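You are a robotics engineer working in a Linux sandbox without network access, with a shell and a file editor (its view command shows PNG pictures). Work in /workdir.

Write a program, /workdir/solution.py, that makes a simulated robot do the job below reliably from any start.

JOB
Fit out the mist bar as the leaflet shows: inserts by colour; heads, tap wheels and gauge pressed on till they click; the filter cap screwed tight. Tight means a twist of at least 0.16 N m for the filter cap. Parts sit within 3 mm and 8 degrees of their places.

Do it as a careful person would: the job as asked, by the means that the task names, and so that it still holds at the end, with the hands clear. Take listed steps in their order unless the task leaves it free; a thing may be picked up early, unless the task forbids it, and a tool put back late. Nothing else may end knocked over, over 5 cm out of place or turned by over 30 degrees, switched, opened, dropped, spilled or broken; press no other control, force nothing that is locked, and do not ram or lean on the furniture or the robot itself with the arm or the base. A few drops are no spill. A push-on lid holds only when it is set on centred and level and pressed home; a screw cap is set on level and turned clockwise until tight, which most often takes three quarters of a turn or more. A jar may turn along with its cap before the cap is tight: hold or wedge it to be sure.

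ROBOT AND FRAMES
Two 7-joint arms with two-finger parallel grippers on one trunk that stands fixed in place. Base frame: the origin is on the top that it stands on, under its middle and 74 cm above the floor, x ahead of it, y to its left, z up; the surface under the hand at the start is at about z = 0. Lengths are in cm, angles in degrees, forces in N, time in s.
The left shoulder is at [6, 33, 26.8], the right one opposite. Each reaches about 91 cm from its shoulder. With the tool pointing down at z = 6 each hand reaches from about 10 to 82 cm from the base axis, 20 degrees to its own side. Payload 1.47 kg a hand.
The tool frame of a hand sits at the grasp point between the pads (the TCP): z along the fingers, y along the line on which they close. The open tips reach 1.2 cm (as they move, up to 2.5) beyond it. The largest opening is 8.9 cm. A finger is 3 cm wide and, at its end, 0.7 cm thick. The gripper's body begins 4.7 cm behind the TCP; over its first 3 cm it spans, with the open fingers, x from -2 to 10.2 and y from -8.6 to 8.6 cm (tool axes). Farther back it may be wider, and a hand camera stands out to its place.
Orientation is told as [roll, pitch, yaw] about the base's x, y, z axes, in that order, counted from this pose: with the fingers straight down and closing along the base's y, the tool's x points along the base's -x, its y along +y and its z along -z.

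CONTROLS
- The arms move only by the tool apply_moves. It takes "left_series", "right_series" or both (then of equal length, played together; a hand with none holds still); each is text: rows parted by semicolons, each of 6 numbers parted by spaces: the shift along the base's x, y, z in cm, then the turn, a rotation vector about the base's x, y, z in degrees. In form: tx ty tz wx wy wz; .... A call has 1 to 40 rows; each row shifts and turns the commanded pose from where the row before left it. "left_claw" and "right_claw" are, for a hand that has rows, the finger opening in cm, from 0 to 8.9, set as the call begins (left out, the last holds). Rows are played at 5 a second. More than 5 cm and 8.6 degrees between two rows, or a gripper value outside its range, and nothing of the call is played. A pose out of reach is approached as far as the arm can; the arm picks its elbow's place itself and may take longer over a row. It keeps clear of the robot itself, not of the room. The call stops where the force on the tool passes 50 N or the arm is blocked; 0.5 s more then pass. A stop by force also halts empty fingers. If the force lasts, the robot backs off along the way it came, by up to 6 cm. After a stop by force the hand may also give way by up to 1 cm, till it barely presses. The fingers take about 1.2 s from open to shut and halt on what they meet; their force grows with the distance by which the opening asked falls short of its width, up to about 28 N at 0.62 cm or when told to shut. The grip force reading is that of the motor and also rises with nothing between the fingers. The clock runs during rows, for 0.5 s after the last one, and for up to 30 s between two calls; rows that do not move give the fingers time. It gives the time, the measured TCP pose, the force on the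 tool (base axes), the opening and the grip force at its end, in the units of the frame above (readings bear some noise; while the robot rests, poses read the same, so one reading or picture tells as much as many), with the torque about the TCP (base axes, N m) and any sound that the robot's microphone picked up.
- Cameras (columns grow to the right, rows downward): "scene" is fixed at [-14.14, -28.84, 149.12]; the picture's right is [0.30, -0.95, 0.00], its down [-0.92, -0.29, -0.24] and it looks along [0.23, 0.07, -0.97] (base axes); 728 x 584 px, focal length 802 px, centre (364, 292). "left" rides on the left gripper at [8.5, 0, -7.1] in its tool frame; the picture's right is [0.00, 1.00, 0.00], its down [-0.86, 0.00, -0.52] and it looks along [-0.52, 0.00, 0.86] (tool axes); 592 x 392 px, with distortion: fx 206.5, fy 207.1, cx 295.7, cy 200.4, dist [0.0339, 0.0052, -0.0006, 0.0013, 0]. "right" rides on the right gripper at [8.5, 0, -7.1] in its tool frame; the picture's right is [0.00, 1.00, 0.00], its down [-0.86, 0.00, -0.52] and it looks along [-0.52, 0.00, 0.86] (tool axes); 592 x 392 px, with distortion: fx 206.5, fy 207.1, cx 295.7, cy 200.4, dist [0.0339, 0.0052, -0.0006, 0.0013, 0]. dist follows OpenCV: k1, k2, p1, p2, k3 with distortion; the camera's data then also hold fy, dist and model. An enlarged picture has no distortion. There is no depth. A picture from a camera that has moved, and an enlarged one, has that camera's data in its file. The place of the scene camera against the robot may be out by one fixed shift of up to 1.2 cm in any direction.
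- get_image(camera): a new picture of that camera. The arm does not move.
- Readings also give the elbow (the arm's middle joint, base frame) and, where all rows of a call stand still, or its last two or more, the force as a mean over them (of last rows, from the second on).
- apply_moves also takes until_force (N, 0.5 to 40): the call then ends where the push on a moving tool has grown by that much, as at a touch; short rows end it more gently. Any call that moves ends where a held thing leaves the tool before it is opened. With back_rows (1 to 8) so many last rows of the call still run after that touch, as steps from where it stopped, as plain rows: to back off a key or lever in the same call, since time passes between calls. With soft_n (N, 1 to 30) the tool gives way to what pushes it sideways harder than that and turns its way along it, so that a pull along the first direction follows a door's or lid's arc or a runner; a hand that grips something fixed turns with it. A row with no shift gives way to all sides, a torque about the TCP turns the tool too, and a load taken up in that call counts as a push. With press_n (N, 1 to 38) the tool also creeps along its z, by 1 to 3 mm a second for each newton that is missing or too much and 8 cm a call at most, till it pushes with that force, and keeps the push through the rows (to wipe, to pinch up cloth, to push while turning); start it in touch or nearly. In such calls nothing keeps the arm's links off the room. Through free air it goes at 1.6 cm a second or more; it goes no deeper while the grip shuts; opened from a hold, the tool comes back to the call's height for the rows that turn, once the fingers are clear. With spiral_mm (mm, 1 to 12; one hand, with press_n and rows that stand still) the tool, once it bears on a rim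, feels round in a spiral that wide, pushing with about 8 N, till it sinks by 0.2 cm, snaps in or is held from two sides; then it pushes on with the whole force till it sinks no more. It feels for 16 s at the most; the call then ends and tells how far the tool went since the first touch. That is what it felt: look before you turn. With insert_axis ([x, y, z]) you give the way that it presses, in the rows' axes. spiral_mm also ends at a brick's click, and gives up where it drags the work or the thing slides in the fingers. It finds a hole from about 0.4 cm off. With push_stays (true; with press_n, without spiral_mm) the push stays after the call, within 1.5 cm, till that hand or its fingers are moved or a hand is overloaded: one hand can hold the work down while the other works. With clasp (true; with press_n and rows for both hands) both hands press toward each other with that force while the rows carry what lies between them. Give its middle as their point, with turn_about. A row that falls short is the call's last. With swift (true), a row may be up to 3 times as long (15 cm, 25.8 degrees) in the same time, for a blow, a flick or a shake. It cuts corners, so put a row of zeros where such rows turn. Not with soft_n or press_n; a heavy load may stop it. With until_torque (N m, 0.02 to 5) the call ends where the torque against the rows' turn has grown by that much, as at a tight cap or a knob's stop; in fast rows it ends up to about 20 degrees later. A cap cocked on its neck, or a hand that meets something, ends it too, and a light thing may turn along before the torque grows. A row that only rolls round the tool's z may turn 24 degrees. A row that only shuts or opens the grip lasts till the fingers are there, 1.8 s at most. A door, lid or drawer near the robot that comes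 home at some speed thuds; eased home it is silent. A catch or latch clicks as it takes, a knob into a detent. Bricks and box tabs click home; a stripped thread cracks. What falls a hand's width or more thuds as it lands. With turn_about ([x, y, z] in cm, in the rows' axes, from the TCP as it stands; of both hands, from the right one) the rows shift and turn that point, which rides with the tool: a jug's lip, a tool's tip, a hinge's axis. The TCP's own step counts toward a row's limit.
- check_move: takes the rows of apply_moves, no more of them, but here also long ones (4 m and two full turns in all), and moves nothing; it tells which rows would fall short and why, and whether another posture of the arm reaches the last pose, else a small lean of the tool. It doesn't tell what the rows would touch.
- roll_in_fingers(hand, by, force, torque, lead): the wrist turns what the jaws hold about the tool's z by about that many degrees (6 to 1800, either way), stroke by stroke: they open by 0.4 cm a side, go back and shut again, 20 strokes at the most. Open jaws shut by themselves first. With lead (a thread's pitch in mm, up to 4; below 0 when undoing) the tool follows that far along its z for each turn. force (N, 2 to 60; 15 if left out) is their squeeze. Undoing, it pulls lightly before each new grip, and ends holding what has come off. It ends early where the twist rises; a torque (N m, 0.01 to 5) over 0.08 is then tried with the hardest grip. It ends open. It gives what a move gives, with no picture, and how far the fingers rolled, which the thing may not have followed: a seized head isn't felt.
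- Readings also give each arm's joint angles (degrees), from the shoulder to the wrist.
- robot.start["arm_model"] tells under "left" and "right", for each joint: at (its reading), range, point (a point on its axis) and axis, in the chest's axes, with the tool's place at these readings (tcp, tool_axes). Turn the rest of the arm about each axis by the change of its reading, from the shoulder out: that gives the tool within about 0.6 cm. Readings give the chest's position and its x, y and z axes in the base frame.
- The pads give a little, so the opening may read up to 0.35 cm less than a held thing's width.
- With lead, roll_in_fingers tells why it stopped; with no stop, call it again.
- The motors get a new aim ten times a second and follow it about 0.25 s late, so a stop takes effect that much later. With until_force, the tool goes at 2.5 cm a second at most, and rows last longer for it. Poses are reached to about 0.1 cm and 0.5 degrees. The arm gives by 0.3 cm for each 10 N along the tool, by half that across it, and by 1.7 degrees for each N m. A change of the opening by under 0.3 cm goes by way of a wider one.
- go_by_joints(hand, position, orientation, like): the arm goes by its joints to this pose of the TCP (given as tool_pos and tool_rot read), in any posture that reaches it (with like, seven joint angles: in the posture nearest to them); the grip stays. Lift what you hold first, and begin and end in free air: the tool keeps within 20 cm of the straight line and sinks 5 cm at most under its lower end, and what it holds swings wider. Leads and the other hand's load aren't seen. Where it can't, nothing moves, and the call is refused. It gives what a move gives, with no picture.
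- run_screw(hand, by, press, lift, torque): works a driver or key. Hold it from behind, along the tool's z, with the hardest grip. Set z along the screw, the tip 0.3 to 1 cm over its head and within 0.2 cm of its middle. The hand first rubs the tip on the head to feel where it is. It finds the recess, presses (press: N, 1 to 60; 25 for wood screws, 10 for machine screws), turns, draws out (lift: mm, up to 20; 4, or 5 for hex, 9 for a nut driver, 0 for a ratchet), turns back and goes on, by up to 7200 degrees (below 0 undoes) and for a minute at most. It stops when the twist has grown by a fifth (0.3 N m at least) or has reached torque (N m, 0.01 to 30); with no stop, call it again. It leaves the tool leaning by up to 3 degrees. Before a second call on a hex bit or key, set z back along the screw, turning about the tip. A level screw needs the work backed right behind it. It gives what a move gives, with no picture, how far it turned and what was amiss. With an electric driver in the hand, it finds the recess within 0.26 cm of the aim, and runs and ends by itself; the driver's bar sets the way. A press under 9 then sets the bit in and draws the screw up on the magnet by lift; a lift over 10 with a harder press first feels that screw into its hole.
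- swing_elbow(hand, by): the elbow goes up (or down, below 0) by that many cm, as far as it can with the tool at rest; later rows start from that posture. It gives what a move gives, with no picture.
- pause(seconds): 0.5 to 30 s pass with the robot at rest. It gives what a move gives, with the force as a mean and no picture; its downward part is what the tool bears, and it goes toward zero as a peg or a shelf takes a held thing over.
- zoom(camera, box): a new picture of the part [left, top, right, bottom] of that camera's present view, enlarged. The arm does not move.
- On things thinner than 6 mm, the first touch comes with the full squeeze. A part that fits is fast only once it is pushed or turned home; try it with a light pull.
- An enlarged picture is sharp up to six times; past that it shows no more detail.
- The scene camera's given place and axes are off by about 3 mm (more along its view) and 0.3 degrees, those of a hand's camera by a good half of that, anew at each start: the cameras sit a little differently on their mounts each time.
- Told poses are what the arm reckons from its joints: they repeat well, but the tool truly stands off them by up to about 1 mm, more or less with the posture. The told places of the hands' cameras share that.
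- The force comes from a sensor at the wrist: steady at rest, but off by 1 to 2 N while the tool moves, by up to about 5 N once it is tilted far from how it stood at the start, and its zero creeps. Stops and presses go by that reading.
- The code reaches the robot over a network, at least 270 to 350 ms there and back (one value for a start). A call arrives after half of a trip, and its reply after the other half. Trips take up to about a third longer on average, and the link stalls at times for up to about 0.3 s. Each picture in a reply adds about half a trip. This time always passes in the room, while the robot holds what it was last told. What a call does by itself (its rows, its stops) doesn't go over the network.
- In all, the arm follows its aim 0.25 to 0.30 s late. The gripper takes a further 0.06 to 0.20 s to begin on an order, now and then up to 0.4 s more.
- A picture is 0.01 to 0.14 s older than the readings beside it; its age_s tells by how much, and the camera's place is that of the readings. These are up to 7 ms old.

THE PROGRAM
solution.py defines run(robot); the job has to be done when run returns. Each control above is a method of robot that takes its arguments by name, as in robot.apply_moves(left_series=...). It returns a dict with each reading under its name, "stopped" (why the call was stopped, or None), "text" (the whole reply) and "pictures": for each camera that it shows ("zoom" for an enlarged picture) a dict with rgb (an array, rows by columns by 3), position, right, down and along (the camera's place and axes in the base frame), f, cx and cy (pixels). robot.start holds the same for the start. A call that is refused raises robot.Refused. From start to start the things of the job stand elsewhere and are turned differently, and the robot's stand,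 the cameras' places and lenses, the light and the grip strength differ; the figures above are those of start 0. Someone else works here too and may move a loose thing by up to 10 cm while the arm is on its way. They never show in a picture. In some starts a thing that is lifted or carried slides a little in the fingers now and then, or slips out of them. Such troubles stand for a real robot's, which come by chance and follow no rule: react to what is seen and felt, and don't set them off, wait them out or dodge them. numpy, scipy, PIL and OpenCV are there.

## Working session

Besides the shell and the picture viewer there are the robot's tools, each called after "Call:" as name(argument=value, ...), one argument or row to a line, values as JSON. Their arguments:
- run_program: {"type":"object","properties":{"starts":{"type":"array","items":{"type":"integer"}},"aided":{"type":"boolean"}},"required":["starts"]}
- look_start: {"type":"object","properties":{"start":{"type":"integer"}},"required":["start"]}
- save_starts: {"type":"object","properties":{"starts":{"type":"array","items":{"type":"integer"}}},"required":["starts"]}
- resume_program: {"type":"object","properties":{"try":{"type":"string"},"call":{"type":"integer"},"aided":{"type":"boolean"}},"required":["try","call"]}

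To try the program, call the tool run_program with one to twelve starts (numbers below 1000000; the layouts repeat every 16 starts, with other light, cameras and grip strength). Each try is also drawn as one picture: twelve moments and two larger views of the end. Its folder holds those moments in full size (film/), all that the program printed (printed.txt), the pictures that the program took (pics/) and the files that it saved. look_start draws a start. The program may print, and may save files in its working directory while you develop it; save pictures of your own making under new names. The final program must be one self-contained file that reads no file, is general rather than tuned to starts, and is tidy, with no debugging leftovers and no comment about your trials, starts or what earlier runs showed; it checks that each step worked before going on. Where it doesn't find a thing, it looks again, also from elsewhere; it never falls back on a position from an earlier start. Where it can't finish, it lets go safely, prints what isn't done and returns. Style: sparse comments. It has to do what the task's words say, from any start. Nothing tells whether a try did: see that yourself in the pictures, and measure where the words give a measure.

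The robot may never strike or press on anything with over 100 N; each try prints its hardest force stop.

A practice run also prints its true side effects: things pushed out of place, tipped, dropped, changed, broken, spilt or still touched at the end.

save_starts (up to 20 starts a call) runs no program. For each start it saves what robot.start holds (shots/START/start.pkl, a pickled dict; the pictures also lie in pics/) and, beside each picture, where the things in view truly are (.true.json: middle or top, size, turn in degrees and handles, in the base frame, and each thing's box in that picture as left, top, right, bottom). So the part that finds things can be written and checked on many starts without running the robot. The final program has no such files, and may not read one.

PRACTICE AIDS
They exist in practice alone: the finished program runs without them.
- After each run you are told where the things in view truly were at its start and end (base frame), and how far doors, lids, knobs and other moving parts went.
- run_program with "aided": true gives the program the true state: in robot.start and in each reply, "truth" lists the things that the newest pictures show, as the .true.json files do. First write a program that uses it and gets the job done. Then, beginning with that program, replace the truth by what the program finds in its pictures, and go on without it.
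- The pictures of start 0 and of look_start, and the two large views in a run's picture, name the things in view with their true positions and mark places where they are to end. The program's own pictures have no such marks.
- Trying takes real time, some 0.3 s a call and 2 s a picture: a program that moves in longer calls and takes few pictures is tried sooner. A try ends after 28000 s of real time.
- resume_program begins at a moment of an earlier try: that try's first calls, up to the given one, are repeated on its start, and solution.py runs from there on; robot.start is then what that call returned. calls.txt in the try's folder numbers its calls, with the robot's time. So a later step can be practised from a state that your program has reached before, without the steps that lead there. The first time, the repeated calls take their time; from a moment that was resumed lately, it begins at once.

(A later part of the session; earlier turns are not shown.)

```bash
cd /workdir/dev && ls && wc -l p*.py && cat p1_head.py p2_shapes.py
```

```text
base.py
build.sh
dbg.py
dims.py
e1.py
e2.py
e3.py
e4.py
e5.py
e6.py
e7.py
ent.py
ids.py
lib.py
mkworld.py
mock.py
mockall.sh
mont.py
p1_head.py
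p2_shapes.py
p3_view.py
p4_scene.py
p5_arm.py
p6_grasp.py
p7_job.py
show.py
t_col.py
t_det.py
t_dims.py
t_ex.py
t_g.py
t_job.py
t_leaf.py
t_plan.py
truth.py
util.py
worlds
   55 p1_head.py
  180 p2_shapes.py
  176 p3_view.py
  302 p4_scene.py
  224 p5_arm.py
  103 p6_grasp.py
  399 p7_job.py
 1439 total
"""Fits out the seedling mist bar: tap wheels, inserts, heads, gauge, filter screen, filter cap.

Lengths are in cm, angles in degrees, forces in N.
"""
import itertools
from contextlib import suppress
from dataclasses import dataclass, field
from functools import cached_property, lru_cache

import cv2
import numpy as np
from scipy.linalg import block_diag
from scipy.ndimage import gaussian_filter1d
from scipy.spatial import ConvexHull
from scipy.spatial.transform import Rotation

UP = np.array([0.0, 0.0, 1.0])


def unit(v):
    v = np.asarray(v, float)
    return v / (np.linalg.norm(v, axis=-1, keepdims=True) + 1e-12)


def heading(deg):
    return np.array([np.cos(np.radians(deg)), np.sin(np.radians(deg)), 0.0])


def bearing(v):
    return np.degrees(np.arctan2(v[1], v[0]))


def turned(deg):
    return (deg + 180.0) % 360.0 - 180.0


def angle(a, b):
    return np.degrees(np.arccos(np.clip(np.dot(a, b), -1, 1)))


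def spin(rotvec):
    return Rotation.from_rotvec(rotvec).as_matrix()


def flat(a, b):
    return float(np.hypot(a[0] - b[0], a[1] - b[1]))


def ramp(x, low, high):
    return np.clip((x - low) / (high - low), 0, 1)


def ring(centre, r, count=16):
    t = np.linspace(0, 2 * np.pi, count, endpoint=False)
    return centre + r * np.c_[np.cos(t), np.sin(t), 0 * t]


# ---------------------------------------------------------------- shapes

TONES = ("green", "red", "blue", "yellow", "black", "white")


class Shape:
    """A solid of revolution: rings of (height, radius, tone of the surface up to the next ring)."""

    def __init__(self, tone, rings, band, tips, creases=(), bore=None):
        self.tone = tone
        self.z, self.r = np.array([r[:2] for r in rings], float).T
        self.tones = [r[2] for r in rings[:-1]]
        self.band = band  # heights between which the pads can hold it
        self.tips = tips  # height of the fingertips in the grip that fits it
        self.bore = bore  # shares of the radius inside and outside the hole in its underside
        self.creases = dict(creases)
        self.height, self.radius = self.z.max(), self.r.max()
        self.normals = unit(np.c_[np.diff(self.z), -np.diff(self.r)])

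    def exposed(self, points, eye):
        sight = points[:, None] + unit(eye - points)[:, None] * np.arange(0.15, 6, 0.2)[:, None]
        radius = np.interp(sight[..., 2], self.z + 1e-6 * np.arange(len(self.z)), self.r, left=0, right=0)
        return (np.hypot(sight[..., 0], sight[..., 1]) > radius - 0.02).all(1)

    @cached_property
    def skin(self):
        """Patches of the coloured surface as (points, normals scaled by area, tones)."""
        patches = []
        for i, tone in enumerate(self.tones):
            length = np.hypot(self.z[i + 1] - self.z[i], self.r[i + 1] - self.r[i])
            count = int(np.ceil(length / min(0.45, self.radius / 2.5))) if tone else 0
            for f in (np.arange(count) + 0.5) / max(count, 1):
                z, r = np.interp(f, (0, 1), self.z[i:i + 2]), np.interp(f, (0, 1), self.r[i:i + 2])
                patches.append((ring(UP * z, r), ring(UP * self.normals[i, 1], self.normals[i, 0]) * r * length / count,
                                np.full(16, TONES.index(tone))))
        return tuple(np.concatenate(column) for column in zip(*patches))


def plug(tone, r, h, low, high, tips, bore=None):
    return Shape(tone, [(0, 0, tone), (0, r - low, tone), (low, r, tone), (h - high, r, tone),
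                        (h, r - high, tone), (h, 0, None)], (low, h - high), tips, bore=bore)


INSERTS = ("red", "blue", "yellow")
SHAPES = {
    "wheel": plug("green", 1.2, 1.72, 0.1, 0.2, tips=0.5, bore=(0.2, 0.68)),
    **{colour: plug(colour, 0.6, 3.0, 0.13, 0.13, tips=1.95) for colour in INSERTS},
    "head": Shape("black", [(0, 0, "black"), (0, 1.35, "black"), (0.05, 1.4, "black"), (3.3, 1.4, "black"),
                            (3.6, 1.1, "black"), (3.6, 0.45, "black"), (4.6, 0.45, "yellow"),
                            (4.6, 0.5, "yellow"), (4.75, 0.65, "yellow"), (5.25, 0.65, "yellow"),
                            (5.4, 0.5, "yellow"), (5.4, 0, None)], (0.1, 3.3), tips=1.6),
    "gauge": Shape("white", [(0, 0, "yellow"), (0, 1.3, "yellow"), (1.4, 1.3, None), (1.4, 1.8, None),
                             (2.55, 1.8, None), (2.7, 1.68, "white"), (2.7, 0, None)], (1.45, 2.55), tips=1.1,
                   creases={5: "white"}),
    "screen": Shape("white", [(0, 0, "white"), (0, 1.1, "white"), (0.1, 1.2, "white"), (0.3, 1.2, None),
                              (3.9, 1.2, "white"), (4.08, 1.2, "white"), (4.2, 1.08, "white"), (4.2, 0, None)],
                    (0.1, 4.1), tips=3.05, creases={4: "white"}),
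    "cap": plug("black", 2.46, 3.2, 0.06, 0.3, tips=1.6, bore=(0.6, 0.88)),
}


@dataclass(eq=False)
class Solid:
    kind: str
    centre: np.ndarray
    axis: np.ndarray = field(default_factory=UP.copy)
    score: float = 0.0

    @property
    def shape(self):
        return SHAPES[self.kind]

    @property
    def lean(self):
        return angle(self.axis, UP)

    @property
    def depth(self):
        """How far it reaches below its centre."""
        rise = (self.shape.z - self.shape.height / 2) * self.axis[2]
        return float(np.max(self.shape.r * np.hypot(*self.axis[:2]) - rise))

    def at(self, height):
        return self.centre + self.axis * (height - self.shape.height / 2)

    def moved(self, rotation, shift):
        return Solid(self.kind, rotation @ self.centre + shift, rotation @ self.axis, self.score)

    def flipped(self):
        return Solid(self.kind, self.centre, -self.axis, self.score)

    def frame(self, toward):
        u = toward - self.axis * (toward @ self.axis)
        if np.linalg.norm(u) < 1e-6:
            u = np.cross(self.axis, [0.6, 0.8, 0.1])
        return np.array([unit(u), np.cross(self.axis, unit(u)), self.axis])

    @property
    def corners(self):
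        local = np.concatenate([ring(UP * z, r) for z, r in zip(self.shape.z[1:-1], self.shape.r[1:-1])])
        return self.at(0) + local @ self.frame(UP)

    def distance(self, points):
        d = points - self.centre
        along = d @ self.axis
        side = np.linalg.norm(d - along[..., None] * self.axis, axis=-1) - self.shape.radius
        end = np.abs(along) - self.shape.height / 2
        return np.hypot(np.maximum(side, 0), np.maximum(end, 0)) + np.minimum(np.maximum(side, end), 0)

    def skin(self, eye):
        """Visible patches as (points, apparent areas, tones)."""
        frame = self.frame(eye - self.at(0))
        local_eye = frame @ (eye - self.at(0))
        points, normals, tones = self.shape.skin
        areas = (normals * unit(local_eye - points)).sum(1)
        keep = areas > 0
        keep[keep] = self.shape.exposed(points[keep], local_eye)
        return self.at(0) + points[keep] @ frame, areas[keep], tones[keep]

    def edges(self, eye):
        """Visible outline and creases as (points, tangents, outward directions, tones)."""
        s, foot = self.shape, self.at(0)
        frame = self.frame(eye - foot)
        local_eye = frame @ (eye - foot)
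        normal, step, out = s.normals, np.clip(s.radius / 9, 0.08, 0.2), []

        def facing(k, cos):
            return normal[k, 0] * (local_eye[0] * cos - s.r[k]) + normal[k, 1] * (local_eye[2] - s.z[k])

        def add(z, r, t, tangent, outward, tone):
            e = np.c_[np.cos(t), np.sin(t), 0 * t]
            along = np.cross(UP, e) if tangent is None else e * tangent[0] + UP * tangent[1]
            edge = (e * np.reshape(r, (-1, 1)) + UP * np.reshape(z, (-1, 1)), along, e * outward[0] + UP * outward[1])
            if tone:
                out.append((*edge, np.full(len(t), TONES.index(tone))))

        for i in range(1, len(s.z) - 1):
            t = np.linspace(0, 2 * np.pi, int(2 * np.pi * s.r[i] / step), endpoint=False)
            below, above = facing(i - 1, np.cos(t)) > 0, facing(i, np.cos(t)) > 0
            if normal[i - 1, 0] * normal[i, 1] - normal[i - 1, 1] * normal[i, 0] > 1e-6:
                for seen, k in ((below & ~above, i - 1), (above & ~below, i)):
                    add(s.z[i], s.r[i], t[seen], None, normal[i - 1] + normal[i], s.tones[k])
            if i in s.creases:
                add(s.z[i], s.r[i], t[below & above], None, (normal[i, 1], -normal[i, 0]), s.creases[i])
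            if normal[i, 0] > 1e-6 and abs(facing(i, 0)) < normal[i, 0] * local_eye[0]:
                side = np.arccos(-facing(i, 0) / (normal[i, 0] * local_eye[0]))
                n = int((s.z[i + 1] - s.z[i]) * unit(local_eye)[0] / step + 0.5)
                f = np.tile((np.arange(n) + 0.5) / max(n, 1), 2)
                add(s.z[i] + f * (s.z[i + 1] - s.z[i]), s.r[i] + f * (s.r[i + 1] - s.r[i]),
                    np.repeat([side, -side], n), (-normal[i, 1], normal[i, 0]), normal[i], s.tones[i])
        points, tangents, outward, tones = (np.concatenate(column) for column in zip(*out))
        keep = s.exposed(points, local_eye)
        return foot + points[keep] @ frame, tangents[keep] @ frame, outward[keep] @ frame, tones[keep]


def standing(kind, foot):
    return Solid(kind, foot + UP * SHAPES[kind].height / 2)


class Block:
    """A convex obstacle."""

    def __init__(self, *corners):
        self.corners = np.vstack(corners)
        self.centre = self.corners.mean(0)
        self.faces = np.unique(ConvexHull(self.corners).equations.round(6), axis=0)

    def distance(self, points):
        return (points @ self.faces[:, :3].T + self.faces[:, 3]).max(-1)


def pillar(foot, r, height):
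    return Block(ring(foot - UP, r), ring(foot + UP * height, r))


def circle(centre, r, tone, sign=1):
    e = ring(0, 1, int(20 + 16 * r))
    return centre + r * e, np.cross(UP, e), sign * e, np.full(len(e), TONES.index(tone))
```

```bash
cd /workdir/dev && cat p3_view.py
```

```text
# ---------------------------------------------------------------- pictures and model fitting

TONE_MIX = np.array([[-1, 1, 0], [1, -1, 0], [-1, 0, 1], [0.5, 0.5, -1], [-0.5, -0.4, -0.1], [-0.3, 0, 1.3]])


def tone_maps(contrast):
    r, g, b = np.moveaxis(contrast, -1, 0)
    green = ramp(2 * g - r - b, 0.25, 0.45) * ramp(g - r, 0.1, 0.2)
    blue = ramp(b - r, 0.55, 0.75) * ramp(b - g, 0.25, 0.4)
    red = ramp(r - g, 0.2, 0.4)
    yellow = ramp((r + g) / 2 - b, 0.25, 0.5) * ramp(g, -0.8, -0.5) * (1 - red) * (1 - green)
    neutral = (1 - green) * (1 - blue)
    black = ramp(1.5 * (b - r) - r, 0.75, 1.05) * ramp(-r, 0.2, 0.45) * neutral
    white = ramp(b - r, 0.17, 0.3) * ramp(r, -0.3, -0.1) * neutral
    return np.stack([green, red, blue, yellow, black, white]).astype(np.float32)


class View:
    """A picture and its camera; `fix` is the correction of the camera's mount (shift, turn)."""

    def __init__(self, picture, fix=None):
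        rgb = np.asarray(picture["rgb"])
        self.f = np.array([picture["f"], picture.get("fy", picture["f"])], float)
        self.c = np.array([picture["cx"], picture["cy"]], float) - 0.5
        if picture.get("dist") is not None:
            lens = np.array([[self.f[0], 0, self.c[0]], [0, self.f[1], self.c[1]], [0, 0, 1]])
            rgb = cv2.undistort(rgb, lens, np.array(picture["dist"], float))
        self.rgb = rgb.astype(np.float32)
        self.size = np.array(rgb.shape[1::-1])
        self.told_eye = np.array(picture["position"], float)
        self.told_axes = np.array([picture["right"], picture["down"], picture["along"]], float)
        self.fix = np.zeros(6) if fix is None else fix
        self.hand, self.fixtures = [], []

    @property
    def eye(self):
        return self.told_eye + self.fix[:3] @ self.told_axes

    @property
    def axes(self):
        return self.told_axes + np.cross(self.fix[3:] @ self.told_axes, self.told_axes)

    def project(self, points):
        q = (points - self.eye) @ self.axes.T
        return self.c + self.f * q[..., :2] / np.maximum(q[..., 2:], 0.5)

    def ray(self, uv):
        q = (np.asarray(uv, float) - self.c) / self.f
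        return unit(np.concatenate([q, np.ones_like(q[..., :1])], -1) @ self.axes)

    def ground(self, uv, z):
        d = self.ray(uv)
        return self.eye + d * (z - self.eye[2]) / np.minimum(d[..., 2:], -0.02)

    def scale(self, point):
        return self.f[0] / max((point - self.eye) @ self.axes[2], 0.5)

    def inside(self, uv, margin=0):
        return ((uv >= margin) & (uv <= self.size - 1 - margin)).all(-1)

    def pixels(self, uv):
        col, row = np.moveaxis(np.clip(uv.round().astype(int), 0, self.size - 1), -1, 0)
        return row, col

    def cover(self, things, grow=2):
        mask = np.zeros(self.rgb.shape[:2], np.uint8)
        for thing in things:
            corners = thing.corners
            ahead = (corners - self.eye) @ self.axes[2]
            if ahead.max() > 2:
                near, far = np.nonzero((ahead[:, None] < 2) & (ahead > 2))
                cut = ((2 - ahead[near]) / (ahead[far] - ahead[near]))[:, None]
                corners = np.vstack([corners[ahead > 2], corners[near] * (1 - cut) + corners[far] * cut])
                cv2.fillConvexPoly(mask, cv2.convexHull(self.project(corners).round().astype(np.int32)), 1)
        return cv2.dilate(mask, np.ones((2 * grow + 1,) * 2, np.uint8)) > 0

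    @cached_property
    def logs(self):
        return np.log(cv2.GaussianBlur(self.rgb, (0, 0), 0.8) + 10)

    @cached_property
    def wood(self):
        logs = self.logs[::3, ::3].reshape(-1, 3)
        warm = (logs[:, 0] - logs[:, 2] > 0.33) & (logs[:, 1] > np.percentile(logs[:, 1], 85) - 0.7)
        return np.median(logs[warm] if warm.any() else logs, axis=0)

    @cached_property
    def masked(self):
        return self.cover(self.fixtures + self.hand)

    @cached_property
    def plain_tones(self):
        return tone_maps(self.logs - self.wood)

    @cached_property
    def tones(self):
        """How much each pixel looks like each tone, against the surface around it."""
        shrink = max(1.0, 0.45 * self.scale(self.ground(self.size / 2, 0)))
        filled = np.where(self.masked[..., None], self.wood, self.logs).astype(np.float32)
        small = cv2.resize(filled, None, fx=1 / shrink, fy=1 / shrink, interpolation=cv2.INTER_AREA)
        around = cv2.medianBlur((small * 45).clip(0, 255).astype(np.uint8), 29).astype(np.float32) / 45
        return tone_maps(self.logs - cv2.resize(around, tuple(map(int, self.size))))

    def visible(self, edges, hidden):
        uv = self.project(edges[0])
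        keep = self.inside(uv, 4) & ~hidden[self.pixels(uv)]
        return tuple(column[keep] for column in edges)

    def measure(self, edges, reach):
        """Offsets (px) from the model's edges to the picture's, their weights, and px per cm of shift."""
        points, tangents, outward, tones = edges
        uv = self.project(points)
        tangent = unit(self.project(points + 0.01 * tangents) - uv)
        normal = tangent[:, ::-1] * [1, -1]
        normal *= np.where(((self.project(points + 0.01 * outward) - uv) * normal).sum(1) < 0, -1, 1)[:, None]
        s = np.arange(-np.ceil(reach) - 8, np.ceil(reach) + 8.1, 0.5)
        colour = 0
        for aside in (-1.2, 0, 1.2):
            at = ((uv + aside * tangent)[:, None] + s[:, None] * normal[:, None]).astype(np.float32)
            colour = colour + cv2.remap(self.rgb, at, None, cv2.INTER_LINEAR, borderMode=cv2.BORDER_REPLICATE) / 3
        tone = np.einsum("nmk,nk->nm", np.log(colour + 12), TONE_MIX[tones])
        sharp, soft = (-gaussian_filter1d(tone, width, axis=1, order=1) for width in (2, 7))
        fall = 3 * (sharp - 0.85 * np.maximum(soft, 0))  # shadows have soft edges
        peak = (np.minimum(fall, 0.1 + 0.3 * fall) * (np.abs(s) <= reach) * (1 - 0.5 * (s / reach) ** 2)).argmax(1)
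        rows = np.arange(len(uv))
        strength = fall[rows, peak]
        slope = np.linalg.norm(gaussian_filter1d(colour, 1.6, axis=1, order=1), axis=-1)
        near = np.abs(np.arange(len(s)) - peak[:, None]) <= 3
        top = np.clip((slope * near).argmax(1), 1, len(s) - 2)
        a, b, c = (slope[rows, top + k] for k in (-1, 0, 1))
        offset = s[top] + 0.5 * np.clip((c - a) / (2 * np.maximum(2 * b - a - c, 1e-6)), -0.5, 0.5)
        weight = np.clip((strength - 0.015) / 0.025, 0, 1) * (b >= np.maximum(a, c))
        gain = np.stack([((self.project(points + 0.01 * e) - uv) * normal).sum(1) for e in np.eye(3)], 1) / 0.01
        return offset, weight, gain


def robust(offset, weight, reach):
    return weight * np.clip(1 - (offset / (0.6 * reach + 0.8)) ** 2, 0, 1) ** 2


def fit_solid(solid, views, spread, reach, axes=np.eye(3)):
    """Moves a copy of the solid onto the pictures' edges.

    `spread` is the prior on shift (cm) and turn (degrees) along `axes`; `reach` is the first search
    distance (cm). Each view may be slightly out of place, and edges may read slightly wide or narrow.
    The copy's score is the share of its outline that was found.
    """
    s = Solid(solid.kind, solid.centre, solid.axis)
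    basis = np.kron(np.eye(2), axes)
    slack = np.r_[0.3, np.full(3 * len(views), 0.05 if len(views) > 1 else 0.001)]
    prior = block_diag(basis @ np.diag(1 / np.r_[spread[:3], np.radians(spread[3:])] ** 2) @ basis.T, np.diag(slack ** -2))
    hidden = [view.cover(view.hand, 0) for view in views]
    moved = np.zeros(len(prior))
    for shrink in (1, 1, 0.7, 0.5, 0.35, 0.25, 0.15, 0.1, 0, 0):
        normal, pull, found, total = prior.copy(), -prior @ moved, 0.0, 0
        for k, view in enumerate(views):
            own = slice(7 + 3 * k, 10 + 3 * k)
            edges = view.visible(s.moved(np.eye(3), moved[own]).edges(view.eye), hidden[k])
            if len(edges[0]) < 8:
                continue
            px = float(np.clip(reach * shrink * view.scale(s.centre), 2.0, 45.0))
            offset, weight, gain = view.measure(edges, px)
            offset -= moved[6]
            jac = np.zeros((len(offset), len(prior)))
            jac[:, :7], jac[:, own] = np.c_[gain, np.cross(edges[0] - s.centre, gain), np.ones(len(gain))], gain
            w = robust(offset, weight, px) / (len(offset) * (0.15 + 0.02 * px) ** 2)
            normal += jac.T @ (jac * w[:, None])
            pull += jac.T @ (offset * w)
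            found += (weight * (np.abs(offset) < 1.2)).sum()
            total += len(offset)
        step = np.linalg.solve(normal, pull)
        moved += step
        s.centre, s.axis = s.centre + step[:3], spin(step[3:6]) @ s.axis
        s.score = found / max(total, 1)
    return s
```

```bash
cd /workdir/dev && cat p4_scene.py
```

```text
# ---------------------------------------------------------------- finding things

LEVELS = (0.0, 0.9)  # the table and the boards on it
PITCH, BAR_TOP, SOCKET_TOP, STEM_TOP, NECK_TOP = 4.4, 3.0, 4.5, 4.15, 5.6
STEM_ROW, GAUGE_STEM, NECK = -4.4, (-2.1, 13.8), (-2.1, 19.2)
SHEET_WIDTH, SHEET_HEIGHT, SHEET_DEPTH = 42.0, 26.3, 15.2


class Bar:
    """The origin lies under the middle socket; y runs along the sockets toward the filter."""

    def __init__(self, origin, yaw, colours):
        self.origin, self.yaw, self.colours = origin, yaw, colours

    def at(self, x, y, z=0.0):
        return self.origin + x * heading(self.yaw) + y * heading(self.yaw + 90) + z * UP

    def box(self, xs, ys, top):
        return Block([self.at(*corner) for corner in itertools.product(xs, ys, (-1, top))])

    def blocks(self):
        return [self.box((-7.5, 3.1), (-12.9, 23.5), 0.6), self.box((-6.9, 2.7), (-12.0, 22.4), BAR_TOP),
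                self.box((0, 4.3), (18.2, 20.2), 2.6), self.box((-1, 1), (-9.8, 9.8), SOCKET_TOP),
                self.box((-4.8, -4.0), (-9.2, 9.2), STEM_TOP), pillar(self.at(*GAUGE_STEM), 0.5, STEM_TOP),
                pillar(self.at(*NECK), 2.05, NECK_TOP)]

    def edges(self):
        neck = self.at(*NECK, NECK_TOP)
        circles = [circle(neck, 1.84, "red"), circle(neck, 1.51, "red", -1)]
        for k, colour in enumerate(self.colours):
            circles += [circle(self.at(0, (k - 2) * PITCH, BAR_TOP), 1.74, colour),
                        circle(self.at(0, (k - 2) * PITCH, SOCKET_TOP - 0.03), 0.645, "black")]
        return tuple(np.concatenate(column) for column in zip(*circles))


def fit_bar(bar, views, spread, reach, occluders=(), fix=None):
    """Returns the bar moved onto the pictures' edges and the share of them found.

    `fix`, the mount correction that the views share, is refined in place if given.
    """
    bar = Bar(bar.origin, bar.yaw, bar.colours)
    mount = [0.2] * 3 + [np.radians(0.25)] * 3 if fix is not None else [1e-5] * 6
    prior = np.diag(1 / np.r_[spread, spread, spread / 12, mount] ** 2)
    hidden = [v.cover(list(occluders) + v.hand) for v in views]
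    moved = np.zeros(9)
    for shrink in (1, 1, 0.7, 0.5, 0.3, 0.2, 0, 0):
        normal, pull, found, total = prior.copy(), -prior @ moved, 0.0, 0
        for view, mask in zip(views, hidden):
            edges = view.visible(bar.edges(), mask)
            if len(edges[0]) < 12:
                continue
            px = float(np.clip(reach * shrink * view.scale(edges[0].mean(0)), 2.0, 30.0))
            offset, weight, gain = view.measure(edges, px)
            w = robust(offset, weight, px) / (max(len(offset), 100) * (0.1 + 0.02 * px) ** 2)
            jac = np.c_[gain[:, :2], np.cross(edges[0] - bar.origin, gain)[:, 2], -gain @ view.told_axes.T,
                        -np.cross(edges[0] - view.eye, gain) @ view.told_axes.T]
            normal += jac.T @ (jac * w[:, None])
            pull += jac.T @ (offset * w)
            found += (weight * (np.abs(offset) < 1.2)).sum()
            total += len(offset)
        step = np.linalg.solve(normal, pull)
        moved += step
        bar.origin, bar.yaw = bar.origin + np.r_[step[:2], 0], bar.yaw + np.degrees(step[2])
        if fix is not None:
            fix += step[3:]
    return bar, found / max(total, 30)


def outlines(likeness):
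    return cv2.findContours((likeness > 0.5).astype(np.uint8), cv2.RETR_EXTERNAL, cv2.CHAIN_APPROX_NONE)[0]


def mean_seen(views, points, value):
    """The mean of value(view, row, col) over the views that show each point; nan where none does."""
    total, count = 0.0, 0.0
    for view in views:
        uv = view.project(points)
        seen = view.inside(uv)
        total, count = total + seen * value(view, *view.pixels(uv)), count + seen
    return np.where(count > 0, total / np.maximum(count, 1), np.nan)


def find_bar(views):
    """Looks for five coloured discs in a row."""
    discs = []
    for view, colour in itertools.product(views, INSERTS):
        for outline in outlines(view.plain_tones[TONES.index(colour)]):
            if len(outline) > 30 and view.inside(outline[:, 0], 1).all():
                hull = view.ground(cv2.convexHull(outline)[:, 0], BAR_TOP)[:, :2].astype(np.float32)
                centre, radius = cv2.minEnclosingCircle(hull)
                if 1.45 < radius < 2.0 and cv2.contourArea(hull) > 5:
                    discs.append((np.r_[centre, 0], colour))
    spots = np.array([spot for spot, _ in discs])
    best, least = None, 0.8
    for a, b in itertools.permutations(spots, 2):
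        if abs(flat(a, b) - 4 * PITCH) < 0.8:
            misses = np.linalg.norm(np.linspace(a, b, 5)[:, None] - spots, axis=-1)
            bar = Bar((a + b) / 2, bearing(b - a) - 90, [discs[i][1] for i in misses.argmin(1)])
            stems = np.array([bar.at(STEM_ROW, y, BAR_TOP) for y in np.arange(-10, 22, 0.5)])
            metal = mean_seen(views, stems, greyness)
            if misses.min(1).max() < least and np.nansum(metal) > 0.5 * len(stems):
                best, least = bar, misses.min(1).max()
    return best


def greyness(view, row, col):
    contrast = view.logs[row, col] - view.wood
    return ramp(contrast[..., 2] - contrast[..., 0], 0.15, 0.35)


def find_leaflet(views, bar):
    """The leaning sheet behind the bar, by the step from wood to paper along its foot and sides."""
    def step(points, inward):
        inner, outer = (mean_seen(views, points + s * inward, greyness) for s in (1, -1))
        return np.nan_to_num(inner - outer).mean(-1)

    middle, rise = bar.at(0, 0), np.array([SHEET_DEPTH, 0, SHEET_HEIGHT]) / SHEET_HEIGHT
    gaps, across = np.arange(4, 26, 0.2), np.arange(-14, 14.1)[:, None]
    feet = []
    for yaw in bar.yaw + np.arange(-16, 16.1):
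        line = middle + gaps[:, None, None] * heading(yaw) + across * heading(yaw + 90) + 0.3 * UP
        scores = step(line, 0.35 * heading(yaw)) + step(line, 0.7 * heading(yaw))
        feet.append((scores.max() / 2, yaw, gaps[scores.argmax()]))
    score, yaw, gap = max(feet)
    if score < 0.3:
        return []
    back, side = heading(yaw), heading(yaw + 90)
    shifts, heights = np.arange(-15, 15, 0.2), np.arange(1, 9, 0.5)[:, None]
    slope = middle + gap * back + shifts[:, None, None] * side + heights * (rise[0] * back + UP)
    scores = sum(step(slope + s * SHEET_WIDTH / 2 * side, -s * 0.5 * side) for s in (1, -1))
    foot = middle + (gap - 0.2) * back + shifts[scores.argmax()] * side
    section = (-UP, 0.4 * UP, SHEET_DEPTH * back + SHEET_HEIGHT * UP, (SHEET_DEPTH + 1) * back - UP)
    return [Block([foot + s * (SHEET_WIDTH / 2 + 0.2) * side + p for s in (1, -1) for p in section])]


def find_cloth(views):
    """The heap of yellow cloth, as a mound."""
    heaps = []
    for view in views:
        for outline in outlines(1.6 * cv2.blur(view.plain_tones[TONES.index("yellow")], (7, 7))):
            rim = view.ground(cv2.convexHull(outline)[:, 0], 1.5)[:, :2].astype(np.float32)
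            if len(rim) > 5 and cv2.contourArea(outline) > 60 * view.scale(np.r_[rim.mean(0), 0]) ** 2:
                heaps.append((view.inside(outline[:, 0], 2).mean(), cv2.contourArea(outline), rim))
    if not heaps:
        return []
    rim = max(heaps, key=lambda heap: heap[:2])[2]
    rim = np.c_[rim + 1.5 * unit(rim - rim.mean(0)), np.zeros(len(rim))]
    return [Block(rim - UP, rim + 3 * UP, 0.5 * (rim + rim.mean(0)) + 10 * UP)]


def match(solid, views, span):
    """Slides the solid over its support to where its colours fit best, and scores that."""
    steps = np.arange(-span, span + 0.01, 0.225)
    shifts = np.array([(x, y, 0) for x, y in itertools.product(steps, steps)])
    around, main, scores = ring(0, 1)[:, :2], TONES.index(solid.shape.tone), []
    for view in views:
        centre = view.project(solid.centre)
        if not view.inside(centre, solid.shape.radius * view.scale(solid.centre)):
            continue
        points, areas, tones = solid.skin(view.eye)
        if not (tones == main).any():
            scores.append(np.zeros(len(shifts)))
            continue
        uv, slide = view.project(points), (view.project(solid.centre + shifts) - centre)[:, None]
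        row, col = view.pixels(uv + slide)
        filled = view.tones[tones, row, col] @ areas / areas.sum()
        clear = 1 - ramp(view.masked[row, col] @ areas / areas.sum(), 0.6, 0.9)
        body = uv[tones == main]
        row, col = view.pixels(body[(body @ around.T).argmax(0)] + around * (0.3 * view.scale(solid.centre) + 1) + slide)
        spill = (view.tones[main, row, col] * ~view.masked[row, col]).mean(1)
        scores.append((filled - spill) * clear)
    if not scores:
        return Solid(solid.kind, solid.centre, solid.axis, -1.0)
    scores = np.sort(scores, axis=0)
    total = (scores[1:] if len(scores) > 2 else scores).mean(0)
    return Solid(solid.kind, solid.centre + shifts[total.argmax()], solid.axis, float(total.max()))


def stances(kind, view, uv, level):
    """The ways in which a part could rest on that level so that it shows at that pixel."""
    turns = range(0, 360 if kind in ("head", "gauge") else 180, 20)
    for axis in [UP] + [heading(turn) for turn in turns]:
        solid = Solid(kind, np.zeros(3), axis)
        solid.centre = view.ground(uv, level + solid.depth)
        points, areas, tones = solid.skin(view.eye)
        areas = areas * (tones == TONES.index(solid.shape.tone))
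        if areas.any():
            shown = areas @ points / areas.sum()
            solid.centre = solid.centre + view.ground(uv, shown[2]) - shown
            yield solid


def spots(view, kind):
    """Pixels at the middle of patches of the part's colour."""
    shape = SHAPES[kind]
    size = shape.radius * view.scale(view.ground(view.size / 2, 2))
    likeness = view.tones[TONES.index(shape.tone)] * ~view.masked
    smooth = cv2.GaussianBlur(likeness, (0, 0), 0.6 * size)
    window = np.ones((2 * int(size) + 1,) * 2, np.uint8)
    peaks = (smooth >= cv2.dilate(smooth, window)) & (smooth > 0.33)
    peaks &= cv2.blur(likeness, (int(7 * size + 10),) * 2) < 0.55
    return cv2.connectedComponentsWithStats(peaks.astype(np.uint8))[3][1:]


def overlap(a, b):
    return min(a.distance(b.centre), b.distance(a.centre)) < 0.3


def settle(guess, views):
    """Refines a guess on the outlines, and scores it by colour and outline together."""
    views = [v for v in views if v.inside(v.project(guess.centre))]
    solid = fit_solid(guess, views, [0.5, 0.5, 0.5, 1, 1, 12], 0.45)
    solid.score = match(solid, views, 0).score * (0.3 + 0.7 * solid.score)
    return solid


def find_parts(views, kinds, level=np.mean(LEVELS)):
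    """All that looks like a loose part, the most convincing first."""
    found = []
    for kind, view in itertools.product(kinds, views):
        for uv in spots(view, kind):
            rough = view.ground(uv, level + 1.5)
            if not 0 < rough[0] < 80 or any(p.kind == kind and p.score > 0.6 and p.distance(rough) < 0.4 for p in found):
                continue
            guesses = [match(s, views, 0.9) for s in stances(kind, view, uv, level)]
            ranked = sorted(guesses[1:], key=lambda s: -s.score)
            found += [settle(s, views) for s in guesses[:1] + ranked[:1] if s.score > 0.3]
    kept = []
    for part in sorted(found, key=lambda s: -s.score - 0.05 * s.axis[2]):
        free = all(block.distance(part.centre) > 0 for block in views[0].fixtures)
        if part.score > 0.36 and free and not any(overlap(part, other) for other in kept):
            kept.append(part)
    return kept


def placed(solid, view, level):
    """The solid moved along the line of sight until it rests on that level."""
    return Solid(solid.kind, view.ground(view.project(solid.centre), level + solid.depth), solid.axis)


def locate(guess, views):
    """The pose that fits close-up pictures best, wherever the part rests and whichever end is which."""
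    starts = [guess] + [placed(guess, views[0], level) for level in LEVELS]
    if guess.lean > 60 and guess.kind in ("head", "gauge"):
        starts += [start.flipped() for start in starts]
    best = max((fit_solid(start, views, [0.4, 0.4, 0.4, 15, 15, 15], 0.4) for start in starts), key=lambda s: s.score)
    return fit_solid(best, views, [0.4, 0.4, 0.4, 15, 15, 15], 0.25)


def resting(solid, view):
    """Snaps a nearly standing or lying part onto the table or a board."""
    if abs(turned(4 * solid.lean)) > 4 * 8:
        return fit_solid(solid, [view], [0.2, 0.2, 0.01, 0.1, 0.1, 0.1], 0.2)
    axis = UP * np.sign(solid.axis[2]) if abs(solid.axis[2]) > 0.5 else heading(bearing(solid.axis))
    guess = Solid(solid.kind, solid.centre, axis)
    level = min(LEVELS, key=lambda level: abs(level + guess.depth - solid.centre[2]))
    if solid.centre[2] < level + guess.depth + 0.8:
        guess = placed(guess, view, level)
    return fit_solid(guess, [view], [0.3, 0.3, 0.001, 0.01, 0.01, 2], 0.25)


def in_fingers(expected, view, axes):
    """Where a held part is: as gripped, unless the picture shows that it has slid or turned."""
    best = fit_solid(expected, [view], [0.1, 0.2, 0.1, 0.1, 0.1, 0.1], 0.3, axes)
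    strayed = np.hypot(*((best.centre - expected.centre) @ axes)[::2]) > 0.25
    if best.score > 0.72 and not strayed:
        return best
    ranked = [(0.3, expected), (best.score - 0.1 * strayed, best)]
    for slide in (0.4, 0.9, 1.4, -0.4, -0.9):
        guess = Solid(expected.kind, expected.centre - slide * UP, expected.axis)
        solid = fit_solid(guess, [view], [0.1, 0.2, 0.4, 0.1, 0.1, 0.1], 0.3, axes)
        ranked.append((solid.score - 0.05, solid))
    for turn in (7, -7, 16, -16, 28, -28):
        guess = Solid(expected.kind, expected.centre, spin(axes[:, 1] * np.radians(turn)) @ expected.axis)
        solid = fit_solid(guess, [view], [0.3, 0.2, 0.3, 0.1, 5, 0.1], 0.4, axes)
        ranked.append((solid.score - 0.15, solid))
    return max(ranked, key=lambda entry: entry[0])[1]


def hollowness(solid, views, height):
    """How much darker the middle of an end face is than its edge; None where no view shows that face."""
    face, outward = solid.at(height), solid.axis * np.sign(height - 0.1)
    view = max(views, key=lambda v: unit(v.eye - face) @ outward)
    if unit(view.eye - face) @ outward < 0.3:
        return None
    frame = solid.frame(UP)
    middle, edge = (view.logs[view.pixels(view.project(face + ring(0, f * solid.shape.radius) @ frame))].mean(1)
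                    for f in solid.shape.bore)
    return float(np.median(edge) - np.percentile(middle, 30))


def roughness(views, points):
    """The strongest edge that the pictures show near each point of the table."""
    worst = np.full(len(points), np.nan)
    for view in views:
        smooth = cv2.GaussianBlur(view.logs, (0, 0), 1.0)
        slope = np.hypot(*np.gradient(smooth, axis=(0, 1))).max(-1) * view.scale(view.ground(view.size / 2, 0))
        uv = view.project(points[:, None] + np.vstack([ring(0, r, 32) for r in np.arange(0, 2.8, 0.25)]))
        worst = np.fmax(worst, np.where(view.inside(uv).all(1), slope[view.pixels(uv)].max(1), np.nan))
    return np.nan_to_num(worst, nan=9.0)
```

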